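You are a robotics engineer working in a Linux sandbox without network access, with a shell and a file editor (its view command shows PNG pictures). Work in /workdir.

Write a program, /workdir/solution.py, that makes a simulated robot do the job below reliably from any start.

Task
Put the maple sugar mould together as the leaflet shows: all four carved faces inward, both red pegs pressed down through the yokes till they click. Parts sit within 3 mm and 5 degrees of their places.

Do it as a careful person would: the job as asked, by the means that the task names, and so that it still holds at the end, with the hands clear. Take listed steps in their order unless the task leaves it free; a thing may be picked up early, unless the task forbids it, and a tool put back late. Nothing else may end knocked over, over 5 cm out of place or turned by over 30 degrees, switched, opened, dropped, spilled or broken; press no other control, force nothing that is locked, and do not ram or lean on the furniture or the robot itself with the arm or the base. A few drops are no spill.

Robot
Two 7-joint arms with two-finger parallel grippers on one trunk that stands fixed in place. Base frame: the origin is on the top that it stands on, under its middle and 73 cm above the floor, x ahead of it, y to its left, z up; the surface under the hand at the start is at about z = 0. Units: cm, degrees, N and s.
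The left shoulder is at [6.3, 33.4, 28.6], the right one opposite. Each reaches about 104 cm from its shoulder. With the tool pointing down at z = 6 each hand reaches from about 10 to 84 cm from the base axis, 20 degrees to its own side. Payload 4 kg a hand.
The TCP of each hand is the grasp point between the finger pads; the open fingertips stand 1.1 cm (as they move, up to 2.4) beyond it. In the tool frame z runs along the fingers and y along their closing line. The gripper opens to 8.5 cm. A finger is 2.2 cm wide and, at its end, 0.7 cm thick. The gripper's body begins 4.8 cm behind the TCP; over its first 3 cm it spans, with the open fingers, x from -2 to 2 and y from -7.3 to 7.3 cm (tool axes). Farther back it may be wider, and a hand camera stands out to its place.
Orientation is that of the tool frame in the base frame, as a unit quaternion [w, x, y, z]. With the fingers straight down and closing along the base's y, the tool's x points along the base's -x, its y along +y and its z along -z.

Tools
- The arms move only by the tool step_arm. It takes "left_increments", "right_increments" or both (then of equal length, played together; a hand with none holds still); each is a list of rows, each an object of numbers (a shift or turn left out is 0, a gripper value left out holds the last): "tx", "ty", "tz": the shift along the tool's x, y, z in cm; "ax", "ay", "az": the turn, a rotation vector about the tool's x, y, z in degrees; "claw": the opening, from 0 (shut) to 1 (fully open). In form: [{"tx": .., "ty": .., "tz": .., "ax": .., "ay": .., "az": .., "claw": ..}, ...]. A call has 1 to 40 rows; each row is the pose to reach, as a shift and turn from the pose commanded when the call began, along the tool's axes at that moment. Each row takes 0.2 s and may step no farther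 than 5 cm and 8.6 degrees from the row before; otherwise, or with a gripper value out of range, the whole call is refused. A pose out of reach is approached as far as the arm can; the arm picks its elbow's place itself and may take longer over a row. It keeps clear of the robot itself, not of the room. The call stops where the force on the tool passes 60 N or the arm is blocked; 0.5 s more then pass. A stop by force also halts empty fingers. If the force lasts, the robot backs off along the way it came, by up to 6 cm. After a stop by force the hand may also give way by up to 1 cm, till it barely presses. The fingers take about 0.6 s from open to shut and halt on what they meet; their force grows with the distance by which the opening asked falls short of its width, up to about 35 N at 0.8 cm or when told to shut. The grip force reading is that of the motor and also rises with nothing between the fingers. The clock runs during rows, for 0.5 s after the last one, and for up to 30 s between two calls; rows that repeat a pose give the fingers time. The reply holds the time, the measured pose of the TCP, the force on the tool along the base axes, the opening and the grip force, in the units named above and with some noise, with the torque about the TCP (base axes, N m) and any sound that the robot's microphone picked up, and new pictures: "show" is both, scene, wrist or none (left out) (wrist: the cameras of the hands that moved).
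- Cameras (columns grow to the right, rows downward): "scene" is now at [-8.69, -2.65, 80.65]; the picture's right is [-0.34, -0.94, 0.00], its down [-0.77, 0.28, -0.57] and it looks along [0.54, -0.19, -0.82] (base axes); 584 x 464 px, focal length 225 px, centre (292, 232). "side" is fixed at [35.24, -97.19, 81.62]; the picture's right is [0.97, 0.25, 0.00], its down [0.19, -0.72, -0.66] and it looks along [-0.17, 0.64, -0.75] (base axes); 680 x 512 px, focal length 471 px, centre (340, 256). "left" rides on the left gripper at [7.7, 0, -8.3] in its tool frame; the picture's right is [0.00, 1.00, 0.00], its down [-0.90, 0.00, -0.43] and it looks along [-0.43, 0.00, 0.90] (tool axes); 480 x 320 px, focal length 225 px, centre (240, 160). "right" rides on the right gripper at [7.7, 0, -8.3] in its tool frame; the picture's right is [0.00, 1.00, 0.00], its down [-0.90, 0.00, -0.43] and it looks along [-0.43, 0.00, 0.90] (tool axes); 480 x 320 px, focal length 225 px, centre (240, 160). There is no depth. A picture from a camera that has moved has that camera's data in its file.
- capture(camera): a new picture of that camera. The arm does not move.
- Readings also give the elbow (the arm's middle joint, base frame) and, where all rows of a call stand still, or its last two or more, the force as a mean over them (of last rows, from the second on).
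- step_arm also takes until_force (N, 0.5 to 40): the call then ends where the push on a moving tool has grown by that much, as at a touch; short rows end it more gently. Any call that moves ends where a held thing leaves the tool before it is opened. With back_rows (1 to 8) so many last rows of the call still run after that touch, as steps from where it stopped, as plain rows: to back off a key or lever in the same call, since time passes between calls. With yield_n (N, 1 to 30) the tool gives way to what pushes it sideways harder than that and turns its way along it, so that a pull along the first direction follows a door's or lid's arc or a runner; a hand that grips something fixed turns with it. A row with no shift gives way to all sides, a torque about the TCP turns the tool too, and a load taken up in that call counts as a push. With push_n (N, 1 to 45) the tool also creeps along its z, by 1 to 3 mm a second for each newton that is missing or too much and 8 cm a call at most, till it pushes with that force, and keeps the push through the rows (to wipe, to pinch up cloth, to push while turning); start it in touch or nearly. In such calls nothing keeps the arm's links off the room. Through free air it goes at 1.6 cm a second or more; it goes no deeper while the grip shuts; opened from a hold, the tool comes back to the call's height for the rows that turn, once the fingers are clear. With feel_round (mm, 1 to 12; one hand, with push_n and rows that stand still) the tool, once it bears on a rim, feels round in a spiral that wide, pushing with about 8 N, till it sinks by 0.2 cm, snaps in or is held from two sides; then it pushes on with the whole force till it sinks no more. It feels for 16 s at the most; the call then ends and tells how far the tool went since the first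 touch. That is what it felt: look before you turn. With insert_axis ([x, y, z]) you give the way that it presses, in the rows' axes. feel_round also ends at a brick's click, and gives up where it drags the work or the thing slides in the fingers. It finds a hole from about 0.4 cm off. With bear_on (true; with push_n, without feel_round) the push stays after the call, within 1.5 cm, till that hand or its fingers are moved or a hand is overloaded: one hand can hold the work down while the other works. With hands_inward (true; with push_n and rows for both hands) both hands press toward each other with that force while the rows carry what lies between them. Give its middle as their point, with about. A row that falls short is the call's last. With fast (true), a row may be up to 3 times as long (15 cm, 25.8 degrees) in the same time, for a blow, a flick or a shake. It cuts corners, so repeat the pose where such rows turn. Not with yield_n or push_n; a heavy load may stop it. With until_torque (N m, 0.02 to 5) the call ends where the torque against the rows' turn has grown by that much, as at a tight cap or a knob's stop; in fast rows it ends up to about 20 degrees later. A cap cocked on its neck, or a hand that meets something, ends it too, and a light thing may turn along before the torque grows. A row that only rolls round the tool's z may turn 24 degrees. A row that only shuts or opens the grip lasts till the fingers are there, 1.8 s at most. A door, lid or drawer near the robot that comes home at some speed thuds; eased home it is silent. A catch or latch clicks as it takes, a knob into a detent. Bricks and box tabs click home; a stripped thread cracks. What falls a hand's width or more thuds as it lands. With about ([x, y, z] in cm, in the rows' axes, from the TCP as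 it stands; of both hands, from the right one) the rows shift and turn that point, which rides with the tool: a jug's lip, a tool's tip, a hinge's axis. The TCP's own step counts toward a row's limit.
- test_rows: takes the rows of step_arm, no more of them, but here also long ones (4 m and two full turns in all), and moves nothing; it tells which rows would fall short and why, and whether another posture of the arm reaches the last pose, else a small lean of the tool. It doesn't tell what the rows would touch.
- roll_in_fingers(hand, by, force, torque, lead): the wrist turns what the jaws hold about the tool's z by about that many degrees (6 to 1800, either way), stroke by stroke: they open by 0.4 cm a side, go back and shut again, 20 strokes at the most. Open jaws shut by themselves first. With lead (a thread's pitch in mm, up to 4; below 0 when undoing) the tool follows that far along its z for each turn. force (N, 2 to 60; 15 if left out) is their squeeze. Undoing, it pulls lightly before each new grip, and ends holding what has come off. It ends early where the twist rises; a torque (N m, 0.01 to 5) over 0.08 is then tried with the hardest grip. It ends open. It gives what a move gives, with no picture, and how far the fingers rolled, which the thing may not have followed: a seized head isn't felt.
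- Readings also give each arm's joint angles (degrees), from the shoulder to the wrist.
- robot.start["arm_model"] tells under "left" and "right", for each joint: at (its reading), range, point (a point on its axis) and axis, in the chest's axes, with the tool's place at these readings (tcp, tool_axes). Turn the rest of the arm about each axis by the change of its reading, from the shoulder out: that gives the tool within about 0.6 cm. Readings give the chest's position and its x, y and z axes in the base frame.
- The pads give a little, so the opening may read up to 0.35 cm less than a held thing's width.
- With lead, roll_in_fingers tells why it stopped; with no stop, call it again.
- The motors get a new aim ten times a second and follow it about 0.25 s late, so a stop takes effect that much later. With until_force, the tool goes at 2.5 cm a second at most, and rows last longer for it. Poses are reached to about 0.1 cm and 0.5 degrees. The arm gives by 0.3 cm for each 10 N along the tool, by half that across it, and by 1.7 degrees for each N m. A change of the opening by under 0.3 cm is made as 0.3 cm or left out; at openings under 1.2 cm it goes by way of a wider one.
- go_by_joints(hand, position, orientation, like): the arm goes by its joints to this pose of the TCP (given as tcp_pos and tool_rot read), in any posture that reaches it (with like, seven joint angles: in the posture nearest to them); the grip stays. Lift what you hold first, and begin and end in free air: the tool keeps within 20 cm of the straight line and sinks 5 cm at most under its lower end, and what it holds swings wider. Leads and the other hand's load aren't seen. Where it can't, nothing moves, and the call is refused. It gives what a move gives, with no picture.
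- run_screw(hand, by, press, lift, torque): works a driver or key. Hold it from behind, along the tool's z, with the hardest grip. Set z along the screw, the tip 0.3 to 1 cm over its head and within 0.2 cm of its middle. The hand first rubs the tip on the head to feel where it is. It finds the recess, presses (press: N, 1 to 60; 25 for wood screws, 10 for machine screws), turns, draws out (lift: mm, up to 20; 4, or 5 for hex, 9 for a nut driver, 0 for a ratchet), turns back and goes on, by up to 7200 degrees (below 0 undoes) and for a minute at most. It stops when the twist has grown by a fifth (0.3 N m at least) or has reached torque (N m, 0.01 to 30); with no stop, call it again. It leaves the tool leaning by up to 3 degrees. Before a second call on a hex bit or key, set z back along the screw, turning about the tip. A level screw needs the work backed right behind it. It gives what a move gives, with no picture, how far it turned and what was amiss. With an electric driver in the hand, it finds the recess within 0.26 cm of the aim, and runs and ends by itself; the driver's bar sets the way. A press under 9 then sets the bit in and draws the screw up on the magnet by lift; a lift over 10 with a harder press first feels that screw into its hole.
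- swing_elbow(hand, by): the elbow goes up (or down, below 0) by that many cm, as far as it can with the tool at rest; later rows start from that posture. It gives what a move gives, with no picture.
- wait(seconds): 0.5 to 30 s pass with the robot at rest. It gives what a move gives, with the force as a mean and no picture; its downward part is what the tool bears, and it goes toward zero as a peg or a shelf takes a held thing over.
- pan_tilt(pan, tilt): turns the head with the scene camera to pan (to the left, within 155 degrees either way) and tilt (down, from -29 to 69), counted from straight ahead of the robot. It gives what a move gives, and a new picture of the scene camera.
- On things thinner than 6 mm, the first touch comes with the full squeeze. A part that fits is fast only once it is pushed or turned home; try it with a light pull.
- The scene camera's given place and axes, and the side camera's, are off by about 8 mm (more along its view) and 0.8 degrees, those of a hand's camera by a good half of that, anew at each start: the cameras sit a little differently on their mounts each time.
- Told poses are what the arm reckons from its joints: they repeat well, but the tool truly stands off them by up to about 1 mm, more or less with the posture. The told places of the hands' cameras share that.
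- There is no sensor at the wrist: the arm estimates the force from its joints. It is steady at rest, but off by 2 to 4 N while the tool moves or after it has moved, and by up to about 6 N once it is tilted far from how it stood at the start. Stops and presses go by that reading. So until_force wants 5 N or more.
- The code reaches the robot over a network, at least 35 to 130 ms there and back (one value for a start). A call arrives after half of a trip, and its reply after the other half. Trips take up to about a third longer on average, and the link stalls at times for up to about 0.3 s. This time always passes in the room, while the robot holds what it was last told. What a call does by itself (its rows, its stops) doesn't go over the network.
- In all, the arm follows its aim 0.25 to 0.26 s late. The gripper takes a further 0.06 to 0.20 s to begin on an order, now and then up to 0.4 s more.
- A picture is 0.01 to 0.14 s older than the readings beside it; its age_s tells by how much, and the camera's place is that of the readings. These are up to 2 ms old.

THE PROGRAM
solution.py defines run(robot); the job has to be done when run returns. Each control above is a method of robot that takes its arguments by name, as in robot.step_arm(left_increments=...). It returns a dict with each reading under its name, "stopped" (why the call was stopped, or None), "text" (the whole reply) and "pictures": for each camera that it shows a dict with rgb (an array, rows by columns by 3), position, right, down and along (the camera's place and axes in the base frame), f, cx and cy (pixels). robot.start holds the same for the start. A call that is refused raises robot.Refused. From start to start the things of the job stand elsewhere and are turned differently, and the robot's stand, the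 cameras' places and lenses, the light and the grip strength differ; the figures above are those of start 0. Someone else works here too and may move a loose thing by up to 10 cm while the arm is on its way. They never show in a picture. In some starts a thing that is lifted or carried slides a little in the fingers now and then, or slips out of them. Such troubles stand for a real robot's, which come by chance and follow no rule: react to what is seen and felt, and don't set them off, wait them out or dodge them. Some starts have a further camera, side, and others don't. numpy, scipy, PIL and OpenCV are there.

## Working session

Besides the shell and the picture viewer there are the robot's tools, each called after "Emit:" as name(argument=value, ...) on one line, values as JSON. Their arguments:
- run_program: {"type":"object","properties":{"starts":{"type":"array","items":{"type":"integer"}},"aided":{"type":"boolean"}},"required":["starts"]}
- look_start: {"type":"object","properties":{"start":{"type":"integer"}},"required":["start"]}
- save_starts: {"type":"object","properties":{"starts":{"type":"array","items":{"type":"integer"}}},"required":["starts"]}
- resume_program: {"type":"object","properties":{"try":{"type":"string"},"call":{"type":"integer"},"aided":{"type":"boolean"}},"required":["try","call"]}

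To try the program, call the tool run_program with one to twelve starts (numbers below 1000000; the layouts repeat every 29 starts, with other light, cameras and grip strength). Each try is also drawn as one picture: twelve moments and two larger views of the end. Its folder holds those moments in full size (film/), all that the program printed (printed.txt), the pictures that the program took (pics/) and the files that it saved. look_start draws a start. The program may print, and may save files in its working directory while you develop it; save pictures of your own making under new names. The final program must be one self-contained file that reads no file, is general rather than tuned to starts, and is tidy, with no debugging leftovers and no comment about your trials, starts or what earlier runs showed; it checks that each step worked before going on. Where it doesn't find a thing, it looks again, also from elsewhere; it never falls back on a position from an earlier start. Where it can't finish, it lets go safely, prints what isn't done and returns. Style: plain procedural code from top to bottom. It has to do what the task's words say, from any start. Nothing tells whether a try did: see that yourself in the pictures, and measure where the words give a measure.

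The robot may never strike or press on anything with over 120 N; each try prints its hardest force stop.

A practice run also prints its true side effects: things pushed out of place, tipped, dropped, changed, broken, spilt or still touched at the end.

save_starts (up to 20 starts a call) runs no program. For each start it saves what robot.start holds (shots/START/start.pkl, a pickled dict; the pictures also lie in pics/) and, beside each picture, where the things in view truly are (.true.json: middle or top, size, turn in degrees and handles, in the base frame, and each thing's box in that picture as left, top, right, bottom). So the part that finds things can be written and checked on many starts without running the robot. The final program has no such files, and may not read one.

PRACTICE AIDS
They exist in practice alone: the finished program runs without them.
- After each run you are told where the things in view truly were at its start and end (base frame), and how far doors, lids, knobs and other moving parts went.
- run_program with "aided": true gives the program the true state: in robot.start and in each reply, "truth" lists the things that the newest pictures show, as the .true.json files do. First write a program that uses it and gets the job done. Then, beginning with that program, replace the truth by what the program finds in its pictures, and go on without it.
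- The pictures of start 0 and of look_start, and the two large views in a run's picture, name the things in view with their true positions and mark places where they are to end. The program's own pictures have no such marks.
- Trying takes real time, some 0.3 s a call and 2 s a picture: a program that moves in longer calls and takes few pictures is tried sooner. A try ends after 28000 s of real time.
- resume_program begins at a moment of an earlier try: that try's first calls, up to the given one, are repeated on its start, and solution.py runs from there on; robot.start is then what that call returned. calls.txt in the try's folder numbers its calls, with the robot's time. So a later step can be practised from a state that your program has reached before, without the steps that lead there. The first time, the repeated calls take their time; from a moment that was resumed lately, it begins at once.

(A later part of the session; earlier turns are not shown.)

View /tmp/a.png

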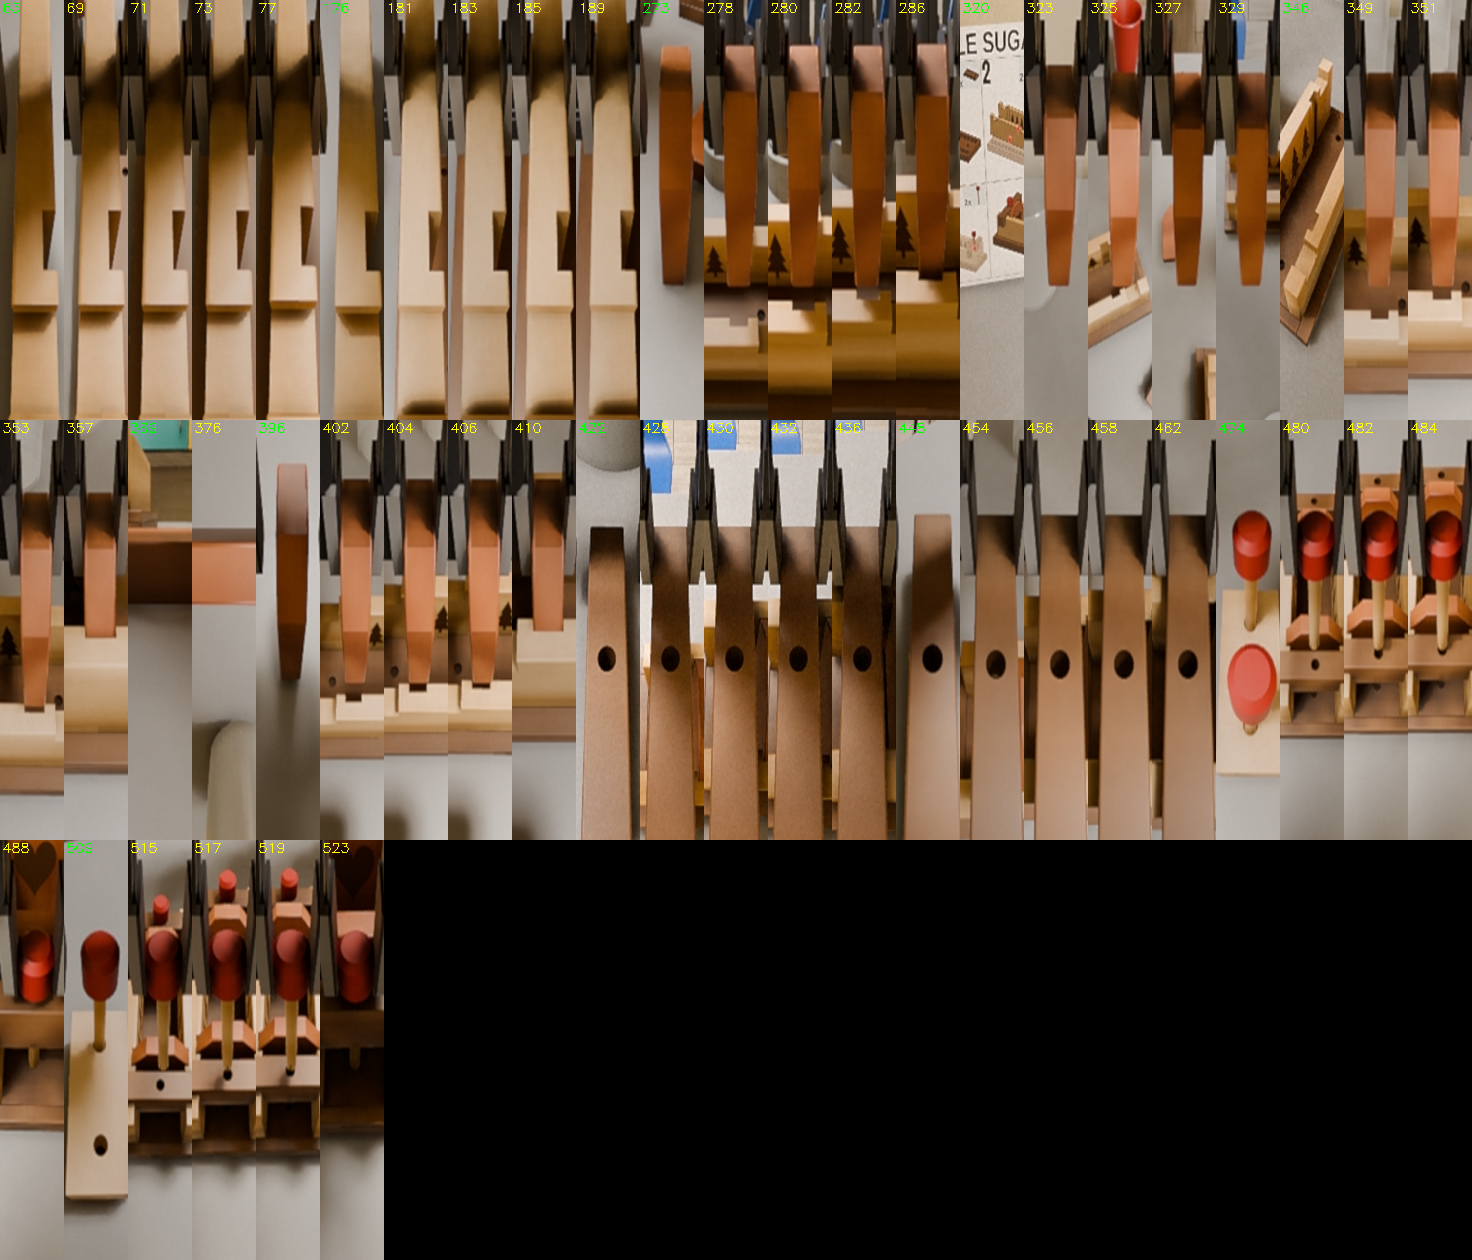

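```bash
cd /workdir && wc -l src/*.py dev/*.py && cat src/1_head.py src/2_shapes.py src/3_arm.py
```

```text
    63 src/1_head.py
   156 src/2_shapes.py
   351 src/3_arm.py
   432 src/4_vision.py
   265 src/5_look.py
   145 src/6_plan.py
   305 src/7_work.py
    33 dev/devtail.py
    19 dev/e1.py
    38 dev/e2.py
    37 dev/e3.py
    20 dev/fake.py
    29 dev/kin.py
    49 dev/kin2.py
    41 dev/lib0.py
     9 dev/lst.py
   118 dev/meas.py
    12 dev/mont.py
    48 dev/off.py
    22 dev/ov.py
    28 dev/see.py
    12 dev/strip.py
    16 dev/tile.py
  2248 total
"""Puts the maple sugar mould together: sides, ends, yokes and pegs, in the leaflet's order.

Lengths are in cm and angles in degrees. A pose is a 4 x 4 matrix in the base frame.
Everything is found with the two hand cameras, by fitting the edges of known shapes.
"""
import itertools

import cv2
import numpy as np
from scipy import fft, ndimage
from scipy.spatial import cKDTree
from scipy.spatial.transform import Rotation

HANDS = ("left", "right")
STATE = {}


# ---------------------------------------------------------------- poses

def pose(shift=(0, 0, 0), turn=(0, 0, 0)):
    """A pose from a shift and a rotation vector."""
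    frame = np.eye(4)
    frame[:3, :3] = Rotation.from_rotvec(turn, degrees=True).as_matrix()
    frame[:3, 3] = shift
    return frame


def twist(frame):
    """The shift and the rotation vector of a pose, as six numbers."""
    return np.r_[frame[:3, 3], Rotation.from_matrix(frame[:3, :3]).as_rotvec(degrees=True)]


def inverse(frame):
    return np.linalg.inv(frame)


def apply(frame, points):
    return np.asarray(points, float) @ frame[:3, :3].T + frame[:3, 3]


def raised(frame, height):
    return pose((0, 0, height)) @ frame


def gap(first, second):
    """How far two poses are apart: distance and angle."""
    change = twist(inverse(first) @ second)
    return np.linalg.norm(change[:3]), np.linalg.norm(change[3:])


def pointing_down(place, yaw, tilt=0.0):
    """A tool pose with the camera looking toward yaw and the fingers tilted that way."""
    return pose(place, (0, 0, yaw)) @ pose(turn=(0, 180 - tilt, 0))


def grid(*axes):
    return np.array(list(itertools.product(*axes)), float)


def unit(vectors):
    return vectors / np.maximum(np.linalg.norm(vectors, axis=-1, keepdims=True), 1e-9)


# ---------------------------------------------------------------- shapes
# Each shape stands on its own z = 0. Carved faces look along their own -y.

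def box(x, y, z):
    """A convex solid is a list of planes: outward normal and distance."""
    return np.c_[np.r_[np.eye(3), -np.eye(3)], [x[1], y[1], z[1], -x[0], -y[0], -z[0]]]


def loop(corners):
    corners = [tuple(corner) for corner in corners]
    return list(zip(corners, corners[1:] + corners[:1]))


def oblong(x, y, z):
    return loop([(x[0], y[0], z), (x[1], y[0], z), (x[1], y[1], z), (x[0], y[1], z)])


def around(count):
    angles = np.arange(count) * 2 * np.pi / count
    return np.c_[np.cos(angles), np.sin(angles), np.zeros(count)]


def ring(centre, radius):
    count = 16 if radius < 0.5 else 40
    return loop(centre + around(count) * radius * (1 + 3.3 / count ** 2))


def cone(low, high, low_radius, high_radius):
    slope = (high_radius - low_radius) / (high - low)
    walls = np.c_[around(12)[:, :2], np.full(12, -slope), np.full(12, 0.96 * (low_radius - slope * low))]
    return np.r_[walls, [[0, 0, 1, high], [0, 0, -1, -low]]]


def is_hidden(points, eye, solids):
    """Tells for each point whether a solid stands between it and the eye."""
    height = np.einsum("nk,spk->nsp", points, solids[..., :3]) - solids[..., 3] + 0.02
    climb = np.einsum("nk,spk->nsp", eye - points, solids[..., :3]) + 1e-9
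    share = -height / climb
    return (np.where(climb < 0, share, 0).max(axis=2) < np.where(climb > 0, share, 1).min(axis=2)).any(axis=1)


def is_inside(points, solids, depth=0.0):
    return (np.einsum("nk,spk->nsp", points, solids[..., :3]) < solids[..., 3] - depth).all(axis=2).any(axis=1)


def along_edges(edges, spacing):
    """Points on edges, with each one's direction and the number of its edge."""
    points, ways, numbers = [], [], []
    for number, (first, second) in enumerate(np.array(edges, float)):
        count = max(1, int(np.linalg.norm(second - first) / spacing))
        points.append(first + np.arange(1, count + 1)[:, None] / (count + 1) * (second - first))
        ways.append(np.tile(unit(second - first), (count, 1)))
        numbers.append(np.full(count, number))
    return np.concatenate(points), np.concatenate(ways), np.concatenate(numbers)


def shape(size, edges, solids, cones=(), bulk=None, spacing=0.2):
    size = np.array(size, float)
    solids = list(solids) + [cone(*numbers) for numbers in cones]
    planes = max(map(len, solids))
    solids = np.array([np.resize(solid, (planes, 4)) for solid in solids])
    body = grid(*(np.linspace(-1, 1, int(length / 1.2) + 2) * length / 2 for length in size)) + [0, 0, size[2] / 2]
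    skin = along_edges(edges, 1.0)[0]
    return {"size": size, "edges": along_edges(edges, spacing), "solids": solids, "cones": cones,
            "skin": np.r_[skin, body[is_inside(body, solids, -0.01)]],
            "bulk": bulk or [(pose((0, 0, size[2] / 2)), size / 2, 0)]}


def base_shape():
    edges = oblong((-11, 11), (-5.5, 5.5), 2.2) + oblong((-11, 11), (-5.5, 5.5), 0)
    solids = [box((-11, 11), (-5.5, 5.5), (0, 1.4)), box((-11, 11), (-2.6, 2.6), (0, 2.2))]
    for s in (1, -1):
        edges += ring((7.5 * s, 0, 2.2), 0.44)
        edges += oblong((-10.05, 10.05), (2.6 * s, 4.2 * s), 2.2) + oblong((-10.05, 10.05), (2.6 * s, 4.2 * s), 1.4)
        solids += [box((-11, 11), sorted((4.2 * s, 5.5 * s)), (0, 2.2)),
                   box(sorted((10.05 * s, 11 * s)), (-5.5, 5.5), (0, 2.2))]
    return shape((22, 11, 2.2), edges, solids, spacing=0.3)


def side_shape():
    half_top = [(6.45, 0.75), (6.45, -0.75), (5.75, -0.75), (5.75, -0.25), (4.25, -0.25), (4.25, -0.75)]
    edges = loop([(x, y, 6.6) for x, y in half_top] + [(-x, y, 6.6) for x, y in half_top[::-1]])
    edges += oblong((-10, 10), (-0.75, 0.75), 0)
    solids = [box((-4.25, 4.25), (-0.75, 0.75), (0, 6.6)), box((-6.45, 6.45), (-0.25, 0.75), (0, 6.6))]
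    for s in (1, -1):
        edges += oblong((8.55 * s, 10 * s), (-0.75, 0.75), 6.6) + oblong((6.45 * s, 8.55 * s), (-0.75, 0.75), 5.6)
        edges += [((x * s, y, low), (x * s, y, 6.6))
                  for x, low in ((10, 0.3), (8.55, 5.6), (6.45, 5.6)) for y in (0.75, -0.75)]
        edges += [((x * s, -0.75, 0.3), (x * s, -0.75, 6.6)) for x in (4.25, 5.75)]
        solids += [box(sorted((a * s, b * s)), (-0.75, 0.75), (0, top))
                   for a, b, top in ((5.75, 6.45, 6.6), (5.75, 10, 5.6), (8.55, 10, 6.6))]
    return shape((20, 1.5, 6.6), edges, solids)


def end_shape():
    outline = [(-3.1, 0), (-3.1, 5.8), (-1.4, 7.8), (1.4, 7.8), (3.1, 5.8), (3.1, 0)]
    edges = [edge for y in (0.7, -0.7) for edge in loop([(x, y, z) for x, z in outline])]
    edges += [((x, -0.7, z), (x, 0.7, z)) for x, z in outline]
    slope = unit(np.array([2.0, 0, 1.7]))
    slopes = [[s * slope[0], 0, slope[2], slope @ (3.1, 0, 5.8)] for s in (1, -1)]
    return shape((6.2, 1.4, 7.8), edges, [np.r_[box((-3.1, 3.1), (-0.7, 0.7), (0, 7.8)), slopes]],
                 bulk=[(pose((0, 0, top / 2)), np.array([x, 0.7, top / 2]), 0)
                       for x, top in ((3.1, 6.1), (2.7, 6.7), (2.2, 7.3), (1.7, 7.8))])


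def yoke_shape():
    half = [(5.6, 3), (5.6, 0), (4.2, 0), (4.2, 1), (2.6, 1), (2.6, 0)]
    outline = half + [(-x, z) for x, z in half[::-1]]
    edges = [edge for y in (1, -1) for edge in loop([(x, y, z) for x, z in outline])]
    edges += [((x, -1, z), (x, 1, z)) for x, z in outline] + ring((0, 0, 3), 0.44) + ring((0, 0, 0), 0.44)
    solids = [box(x, (-1, 1), (low, 3))
              for x, low in (((-5.6, 5.6), 1), ((-2.6, 2.6), 0), ((4.2, 5.6), 0), ((-5.6, -4.2), 0))]
    return shape((11.2, 2, 3), edges, solids)


def peg_shape():
    edges = ring((0, 0, 9.5), 0.7) + ring((0, 0, 9.2), 1.0) + ring((0, 0, 7.7), 1.0) + ring((0, 0, 0), 0.4)
    bulk = [(pose((0, 0, 8.6)), np.array([0, 0, 0.9]), 1.0), (pose((0, 0, 3.85)), np.array([0, 0, 3.85]), 0.4)]
    return shape((2, 2, 9.5), edges, [], [(0, 7.7, 0.4, 0.4), (7.7, 9.2, 1.0, 1.0)], bulk)


def block_shape():
    edges = oblong((-4.5, 4.5), (-2.2, 2.2), 3.2) + oblong((-4.5, 4.5), (-2.2, 2.2), 0)
    edges += [((x, y, 0), (x, y, 3.2)) for x in (-4.5, 4.5) for y in (-2.2, 2.2)]
    return shape((9, 4.4, 3.2), edges, [box((-4.5, 4.5), (-2.2, 2.2), (0, 3.2))], spacing=0.3)


def vessel_shape(height, foot, rim, handle=0.0):
    bulk = [(pose((0, 0, height / 2)), np.array([0, 0, height / 2]), rim + handle)]
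    edges = ring((0, 0, height), rim) + ring((0, 0, 0), foot)
    return shape((2 * rim, 2 * rim, height), edges, [], [(0, height, foot, rim)], bulk, 0.5)


def leaflet_shape():
    """A sheet that faces its own -y and leans back on a stand; its dark plan of the mould helps to find it."""
    lean, length = pose((0, -9.6, 0.2), (-30, 0, 0)), 30.3
    edges = loop(apply(lean, [(-21, 0, 0), (21, 0, 0), (21, 0, length), (-21, 0, length)]))
    edges += 3 * loop(apply(lean, [(5.8, 0, 3.1), (19.5, 0, 3.1), (19.5, 0, 10.2), (5.8, 0, 10.2)]))
    sheet = box((-21, 21), (0, 0.3), (0, length)) * [1, 1, 1, -1] @ inverse(lean) * [1, 1, 1, -1]
    bulk = [(lean @ pose((0, 5, length / 2)), np.array([21, 5, length / 2]), 0),
            (pose((0, 5, 10)), np.array([21.0, 5, 10]), 0)]
    return shape((42, 19.3, 26.5), edges, [sheet], bulk=bulk, spacing=1.0)


SHAPES = {"base": base_shape(), "side": side_shape(), "end": end_shape(), "yoke": yoke_shape(),
          "peg": peg_shape(), "block": block_shape(), "tumbler": vessel_shape(10.5, 2.7, 3.6),
          "pitcher": vessel_shape(19, 5.0, 6.2, 1.5), "leaflet": leaflet_shape()}


HEAD = 8.6

# Where the parts belong, in the base's own frame and in the order of the work.
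PLACES = {"side": [pose((0, 3.4, 1.4)), pose((0, -3.4, 1.4), (0, 0, 180))],
          "end": [pose((5, 0, 2.2), (0, 0, -90)), pose((-5, 0, 2.2), (0, 0, 90))],
          "yoke": [pose((x, 0, 6), (0, 0, 90)) for x in (7.5, -7.5)],
          "peg": [pose((x, 0, 1.3)) for x in (7.5, -7.5)]}
# ---------------------------------------------------------------- the arms' geometry

UPPER_ARM, FOREARM, WRIST_TO_TCP = 42.08, 31.44, 30.95
FULL_OPENING = 8.5
SWIVELS = np.arange(-70, 71, 10.0)


def read_arm_models(start):
    origin, axes = np.array(start["chest position"], float), np.array(start["chest axes"], float)
    STATE["arm"] = {}
    for hand in HANDS:
        model = start["arm_model"][hand]
        points = np.array(model["point"]) @ axes + origin
        ways = unit(np.array(model["axis"]) @ axes)
        STATE["arm"][hand] = {
            "at": np.array(model["at"]), "range": np.array(model["range"]), "points": points, "axes": ways,
            "crosses": np.cross(np.eye(3), ways[:, None]), "tcp": np.array(model["tcp"]) @ axes + origin,
            "tool": Rotation.from_matrix((np.array(model["tool_axes"]) @ axes).T).as_matrix(),
            "shoulder": np.r_[points[0, :2], points[1, 2]]}


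def forward(hand, postures):
    """Tool poses, joint places and joint axes for rows of joint angles."""
    arm = STATE["arm"][hand]
    angles = np.radians(np.atleast_2d(postures) - arm["at"])[:, :, None, None]
    count = len(angles)
    turn, shift = np.tile(np.eye(3), (count, 1, 1)), np.zeros((count, 3))
    places, axes = np.empty((count, 7, 3)), np.empty((count, 7, 3))
    turns = np.eye(3) + np.sin(angles) * arm["crosses"] + (1 - np.cos(angles)) * (arm["crosses"] @ arm["crosses"])
    for j in range(7):
        places[:, j] = turn @ arm["points"][j] + shift
        axes[:, j] = turn @ arm["axes"][j]
        turn = turn @ turns[:, j]
        shift = places[:, j] - turn @ arm["points"][j]
    tools = np.tile(np.eye(4), (count, 1, 1))
    tools[:, :3, :3], tools[:, :3, 3] = turn @ arm["tool"], turn @ arm["tcp"] + shift
    return tools, places, axes


def follow(hand, postures, tool, rounds=4):
    """Moves the joints as little as they can to reach a tool pose; also tells which postures got there."""
    postures = np.atleast_2d(postures)
    for _ in range(rounds):
        tools, places, axes = forward(hand, postures)
        turn = Rotation.from_matrix(tool[:3, :3] @ tools[:, :3, :3].transpose(0, 2, 1)).as_rotvec()
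        miss = np.c_[tool[:3, 3] - tools[:, :3, 3], 20 * turn]
        lever = np.concatenate([np.cross(axes, tools[:, None, :3, 3] - places), 20 * axes], 2)
        step = lever @ np.linalg.solve(lever.transpose(0, 2, 1) @ lever + 0.05 * np.eye(6), miss[..., None])
        postures = postures + np.degrees(step[..., 0])
    return postures, np.linalg.norm(miss, axis=1) < 0.1


def joint_room(hand, postures):
    """Degrees left to each joint's nearer end."""
    ends = STATE["arm"][hand]["range"]
    return np.minimum(postures - ends[:, 0], ends[:, 1] - postures)


def within_range(hand, postures):
    return (joint_room(hand, postures) > [8, 8, 8, 3.5, 8, 4, 8]).all(axis=-1)


def postures_for(hand, tool):
    """Joint angles that reach a tool pose, for a fan of elbow places."""
    mirror = np.diag([1.0, 1.0 if hand == "left" else -1.0, 1.0])
    wrist = mirror @ (tool[:3, 3] - WRIST_TO_TCP * tool[:3, 2] - STATE["arm"][hand]["shoulder"])
    reach = np.linalg.norm(wrist)
    if not 24 < reach < UPPER_ARM + FOREARM - 1:
        return np.zeros((0, 7))
    line = wrist / reach
    along = (UPPER_ARM ** 2 - FOREARM ** 2 + reach ** 2) / (2 * reach)
    up = unit(np.array([0, 0, 1.0]) - line * line[2])
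    swivel = np.radians(SWIVELS)[:, None]
    elbow = along * line + np.sqrt(UPPER_ARM ** 2 - along ** 2) * (
        np.cos(swivel) * up + np.sin(swivel) * np.cross(line, up))
    q1, q2 = np.arctan2(elbow[:, 1], elbow[:, 0]), np.arccos(elbow[:, 2] / UPPER_ARM)
    q1, q2 = np.r_[q1, q1 + np.pi], np.r_[q2, -q2]
    upper = Rotation.from_euler("ZY", np.c_[q1, q2])
    fore = upper.inv().apply(np.tile(unit(wrist - elbow), (2, 1)))
    q3, q4 = np.arctan2(fore[:, 1], fore[:, 0]), np.arccos(fore[:, 2])
    rest = (upper * Rotation.from_euler("ZY", np.c_[q3, q4])).inv().as_matrix() \
        @ mirror @ tool[:3, :3] @ mirror @ np.diag([-1.0, -1.0, 1.0])
    q5, q6 = np.arctan2(rest[:, 1, 2], rest[:, 0, 2]), np.arccos(np.clip(rest[:, 2, 2], -1, 1))
    q7 = np.arctan2(rest[:, 2, 1], -rest[:, 2, 0])
    postures, reached = follow(hand, np.degrees(np.c_[-q1, q2, q3, q4, q5, q6, q7]), tool)
    postures = (postures + 180) % 360 - 180
    return postures[reached & within_range(hand, postures)]


def strain(hand, postures):
    """A cost that grows as a posture twists, stretches or nears the joints' ends."""
    near = np.maximum(0, [25, 20, 25, 9, 25, 14, 25] - joint_room(hand, postures))
    return (near ** 2 @ [0.2, 0.2, 0.2, 2, 0.2, 0.6, 0.2] + 0.3 * np.abs(postures[:, 2]) + 0.2 * np.abs(postures[:, 4])
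            + np.maximum(0, np.abs(postures[:, 0]) - 100) + np.maximum(0, 40 - postures[:, 3])
            + np.maximum(0, 25 - postures[:, 5]))


def fingertip(opening):
    """How far the fingertips stand beyond the TCP."""
    return np.sqrt(5.7 ** 2 - (opening / 2 - 0.6) ** 2) - 3.3


def hand_balls(opening):
    """The gripper and wrist as balls (x, y, z, radius) in the tool frame."""
    half, tip = opening / 2, fingertip(opening)
    finger = [grid((-1.1, 0, 1.1), (half, half + 0.7), [tip], [0]),
              grid((-1.1, 0, 1.1), (half, half + 1.3), tip - np.array([0.7, 1.6, 2.6, 3.6]), [0])]
    knuckle = [np.interp(opening, (0, 3.4, 8.5), way) for way in ((4.8, 5.6, 6.1), (-6.0, -6.8, -8.3))]
    for y, z in np.linspace((half + 1.8, tip - 4.9), knuckle, 4):
        finger.append(grid((-0.7, 0.7), [y], [z], [1.3]))
    finger = np.concatenate(finger)
    return np.concatenate([
        finger, finger * [1, -1, 1, 1], grid([0], (-2.2, 0, 2.2), (-6.8, -8.5), [2.1]),
        grid([0], [0], (-12, -15, -18, -21, -24), [4.0]), grid([0], [0], (-28, -31), [5.2]),
        grid([-4.0], [0], (-9.5, -11), [2.1]), [[8.3, 0, -9.7, 2.4], [5.5, 0, -11.3, 1.2]],
        grid([6.5], (-2.7, 0, 2.7), [-14.8], [2.1])])


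def arm_balls(places):
    """Centres of balls along the upper arm and the forearm."""
    share = np.linspace(0, 1, 8)[1:, None]
    return np.concatenate([places[:, None, a] + share * (places[:, None, b] - places[:, None, a])
                           for a, b in ((1, 3), (3, 5))], 1)


# ---------------------------------------------------------------- keeping clear

def rod(first, second, radius):
    """An obstacle is a pose, half sizes and a radius that rounds it about its z."""
    first, second = np.array(first, float), np.array(second, float)
    frame = pose((first + second) / 2)
    frame[:3, :3] = Rotation.align_vectors([second - first], [[0, 0, 1]])[0].as_matrix()
    return frame, np.array([0, 0, np.linalg.norm(second - first) / 2]), radius


def fixed_robot():
    """The mast with its foot, bracket and head, and the arms' columns."""
    found = [rod((0, 0, 0), (0, 0, 8), 5.0), (pose((-2.2, 0, 9)), np.array([7.0, 0.3, 2.0]), 2.8),
             rod((0, 0, 10), (-16, 0, 75), 2.2), rod((-13, 0, 68), (-13, 0, 92), 9.0)]
    for hand in HANDS:
        x, y, z = STATE["arm"][hand]["shoulder"]
        found += [rod((x, y, 0), (x, y, z - 8), 4.9), rod((x, y, z - 8), (x, y, z + 5), 6.3)]
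    return found


def other_hand(hand):
    return HANDS[hand == "left"]


def robot_obstacles(hand, parked=False):
    """What of the robot this hand must keep clear of, with the other arm as it is now or parked."""
    other = other_hand(hand)
    tools, places, _ = forward(other, STATE["park"][other] if parked else joints(other))
    elbow, wrist = places[0, 3], places[0, 5]
    found = fixed_robot() + [rod(places[0, 1], elbow + 5 * unit(elbow - places[0, 1]), 6.5),
                             rod(elbow, wrist + 5 * unit(wrist - elbow), 6.5),
                             rod(*apply(tools[0], [(0, 0, -36), (0, 0, -17)]), 6.5),
                             rod(*apply(tools[0], [(2, 0, -17), (2, 0, 2.5)]), 9.5)]
    return [(frame, half + [0, 0, 0.5], radius + 0.5) for frame, half, radius in found]


def thing_obstacles(skip=()):
    found = []
    for thing in STATE["things"]:
        if not thing["hand"] and not any(thing is other for other in skip):
            found += [(thing["pose"] @ frame, half, radius) for frame, half, radius in SHAPES[thing["kind"]]["bulk"]]
    return found


def distance_to(obstacles, points):
    nearest = np.full(points.shape[:-1], 99.0)
    for frame, half, radius in obstacles:
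        out = np.abs((points - frame[:3, 3]) @ frame[:3, :3]) - half
        flat = np.hypot(np.maximum(out[..., 0], 0), np.maximum(out[..., 1], 0)) \
            + np.minimum(np.maximum(out[..., 0], out[..., 1]), 0) - radius
        nearest = np.minimum(nearest, np.hypot(np.maximum(flat, 0), np.maximum(out[..., 2], 0))
                             + np.minimum(np.maximum(flat, out[..., 2]), 0))
    return nearest


def tool_clearance(tools, balls, obstacles):
    """The least distance from balls that ride on the tool to the obstacles, for each tool pose."""
    tools = np.reshape(tools, (-1, 4, 4))
    points = balls[:, :3] @ tools[:, :3, :3].transpose(0, 2, 1) + tools[:, None, :3, 3]
    return (distance_to(obstacles, points) - balls[:, 3]).min(axis=1)


def surroundings():
    """The table, and the bounds that keep the arms off the walls ahead and to the left."""
    slab = np.array([200.0, 200.0, 50.0])
    return [(pose((0, 0, -50)), slab, 0), (pose((258, 0, 50)), slab, 0), (pose((0, 268, 50)), slab, 0)]


def arm_clearance(hand, postures, balls, obstacles):
    """The least distance of the arm's links from the obstacles, and of the hand from its own upper arm."""
    tools, places, _ = forward(hand, postures)
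    centres = arm_balls(places)
    links = (distance_to(obstacles, centres[:, 2:]) - 5.2).min(axis=1)
    low = balls[balls[:, 2] > -22]
    points = low[:, :3] @ tools[:, :3, :3].transpose(0, 2, 1) + tools[:, None, :3, 3]
    way = (places[:, 3] - places[:, 1])[:, None]
    points = points - places[:, None, 1]
    share = np.clip((points * way).sum(axis=2, keepdims=True) / UPPER_ARM ** 2, 0, 1)
    own = (np.linalg.norm(points - share * way, axis=2) - low[:, 3] - 5.5).min(axis=1)
    return np.minimum(links, own)


def carried_balls(hand, opening=None):
    """The hand as it is now, with what it holds."""
    balls = hand_balls(width(hand) if opening is None else opening)
    for thing in STATE["things"]:
        if thing["hand"] == hand:
            balls = np.r_[balls, load_balls(thing["kind"], thing["held"])]
    return balls


def load_balls(kind, held):
    skin = apply(held, SHAPES[kind]["skin"])
    return np.c_[skin, np.zeros(len(skin))]


def clearance(hand, postures, balls, obstacles):
    return np.minimum(tool_clearance(forward(hand, postures)[0], balls, obstacles),
                      arm_clearance(hand, postures, balls, obstacles))


# ---------------------------------------------------------------- moving

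def call(control, **arguments):
    """Runs one of the robot's controls and keeps its readings."""
    reply = getattr(STATE["robot"], control)(**arguments)
    if "left_tcp_pos" in reply:
        STATE["reading"] = reply
    return reply


def joints(hand):
    return np.array(STATE["reading"][hand + "_joint angles"], float)


def width(hand):
    return STATE["reading"][hand + "_width"]


def force(hand):
    return np.array(STATE["reading"][hand + "_contact_force"], float)


def tool_pose(hand):
    frame = pose(STATE["reading"][hand + "_tcp_pos"])
    frame[:3, :3] = Rotation.from_quat(np.roll(STATE["reading"][hand + "_tool_rot"], -1)).as_matrix()
    return frame


def rows_through(hand, targets, stride=3.0, turn=6.0):
    """Rows that lead in straight lines through tool poses."""
    rows, origin = [], inverse(tool_pose(hand))
    last = np.eye(4)
    for target in targets:
        target = origin @ target
        change = twist(inverse(last) @ target)
        count = int(np.ceil(max(np.linalg.norm(change[:3]) / stride, np.linalg.norm(change[3:]) / turn, 1)))
        for share in np.arange(1, count + 1) / count:
            numbers = twist(last @ pose(change[:3] * share, change[3:] * share))
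            rows.append(dict(zip(("tx", "ty", "tz", "ax", "ay", "az"), map(float, numbers))))
        last = target
    return rows


def step(hand, rows, **options):
    return call("step_arm", **{hand + "_increments": rows}, **options)


def move(hand, *targets, stride=3.0, turn=6.0, **options):
    """Moves the tool in straight lines; tells whether it went all the way without a stop."""
    rows = rows_through(hand, targets, stride, turn)
    if len(rows) > 40:
        return move(hand, *targets, stride=min(stride * 1.3, 4.9), turn=min(turn * 1.3, 8.5), **options)
    return not step(hand, rows, **options)["stopped"]


def set_opening(hand, opening):
    step(hand, [{"claw": float(np.clip(opening / FULL_OPENING, 0, 1))}] * 2)


def joint_line(first, second):
    return np.linspace(first, second, int(np.abs(second - first).max() / 3) + 2)


def route(hand, goal, balls, obstacles):
    """Postures that lead to the goal along straight lines of the joints, or None."""
    start = joints(hand)
    needed = min(2.5, 0.7 * clearance(hand, [start, goal], balls, obstacles).min())

    def is_free(*stops):
        return all(clearance(hand, joint_line(a, b), balls, obstacles).min() >= min(needed, needed / 0.7 - 0.1)
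                   for a, b in zip(stops, stops[1:]))

    if is_free(start, goal):
        return [goal]
    random = np.random.default_rng(0)
    ends = forward(hand, [start, goal])[0]
    for height in (6, 12, 20):
        ups = [follow(hand, q, raised(end, height), 8) for q, end in zip((start, goal), ends)]
        ups = [q[0] for q, reached in ups if reached[0] and within_range(hand, q[0])]
        for stops in [[up] for up in ups] + [ups] * (len(ups) == 2):
            if is_free(start, *stops, goal):
                return stops + [goal]
    between = start + random.random((400, 1)) * (goal - start) \
        + random.normal(size=(400, 7)) * [30, 20, 20, 25, 20, 25, 40] * random.random((400, 1)) * 1.5
    between = between[within_range(hand, between)]
    tools = forward(hand, between)[0]
    between = between[(tools[:, 2, 2] < -0.3) & (clearance(hand, between, balls, obstacles) > 4)]
    length = np.linalg.norm(between - start, axis=1) + np.linalg.norm(between - goal, axis=1)
    for stop in between[np.argsort(length)][:80]:
        if is_free(start, stop, goal):
            return [stop, goal]
    return None


def travel(hand, goal):
    """Takes the arm by its joints to a posture; tells whether it got there."""
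    obstacles = robot_obstacles(hand) + thing_obstacles() + surroundings()
    stops = route(hand, goal, carried_balls(hand), obstacles)
    if stops is None:
        return False
    for stop in stops:
        tool = forward(hand, stop)[0][0]
        try:
            reply = call("go_by_joints", hand=hand, position=tool[:3, 3].tolist(), like=stop.tolist(),
                         orientation=np.roll(Rotation.from_matrix(tool[:3, :3]).as_quat(), 1).tolist())
        except STATE["robot"].Refused:
            return False
        if reply["stopped"]:
            return False
    return True


def ranked_postures(hand, tool, margin=2.0):
    """Clear postures for a tool pose, the easiest first."""
    postures = postures_for(hand, tool)
    if len(postures):
        obstacles = robot_obstacles(hand) + thing_obstacles() + surroundings()
        postures = postures[clearance(hand, postures, carried_balls(hand), obstacles) > margin]
    return postures[np.argsort(strain(hand, postures) + 0.08 * np.abs(postures - joints(hand)).sum(axis=1))]


def go_to(hand, tool):
    return any(travel(hand, posture) for posture in ranked_postures(hand, tool)[:3])
```

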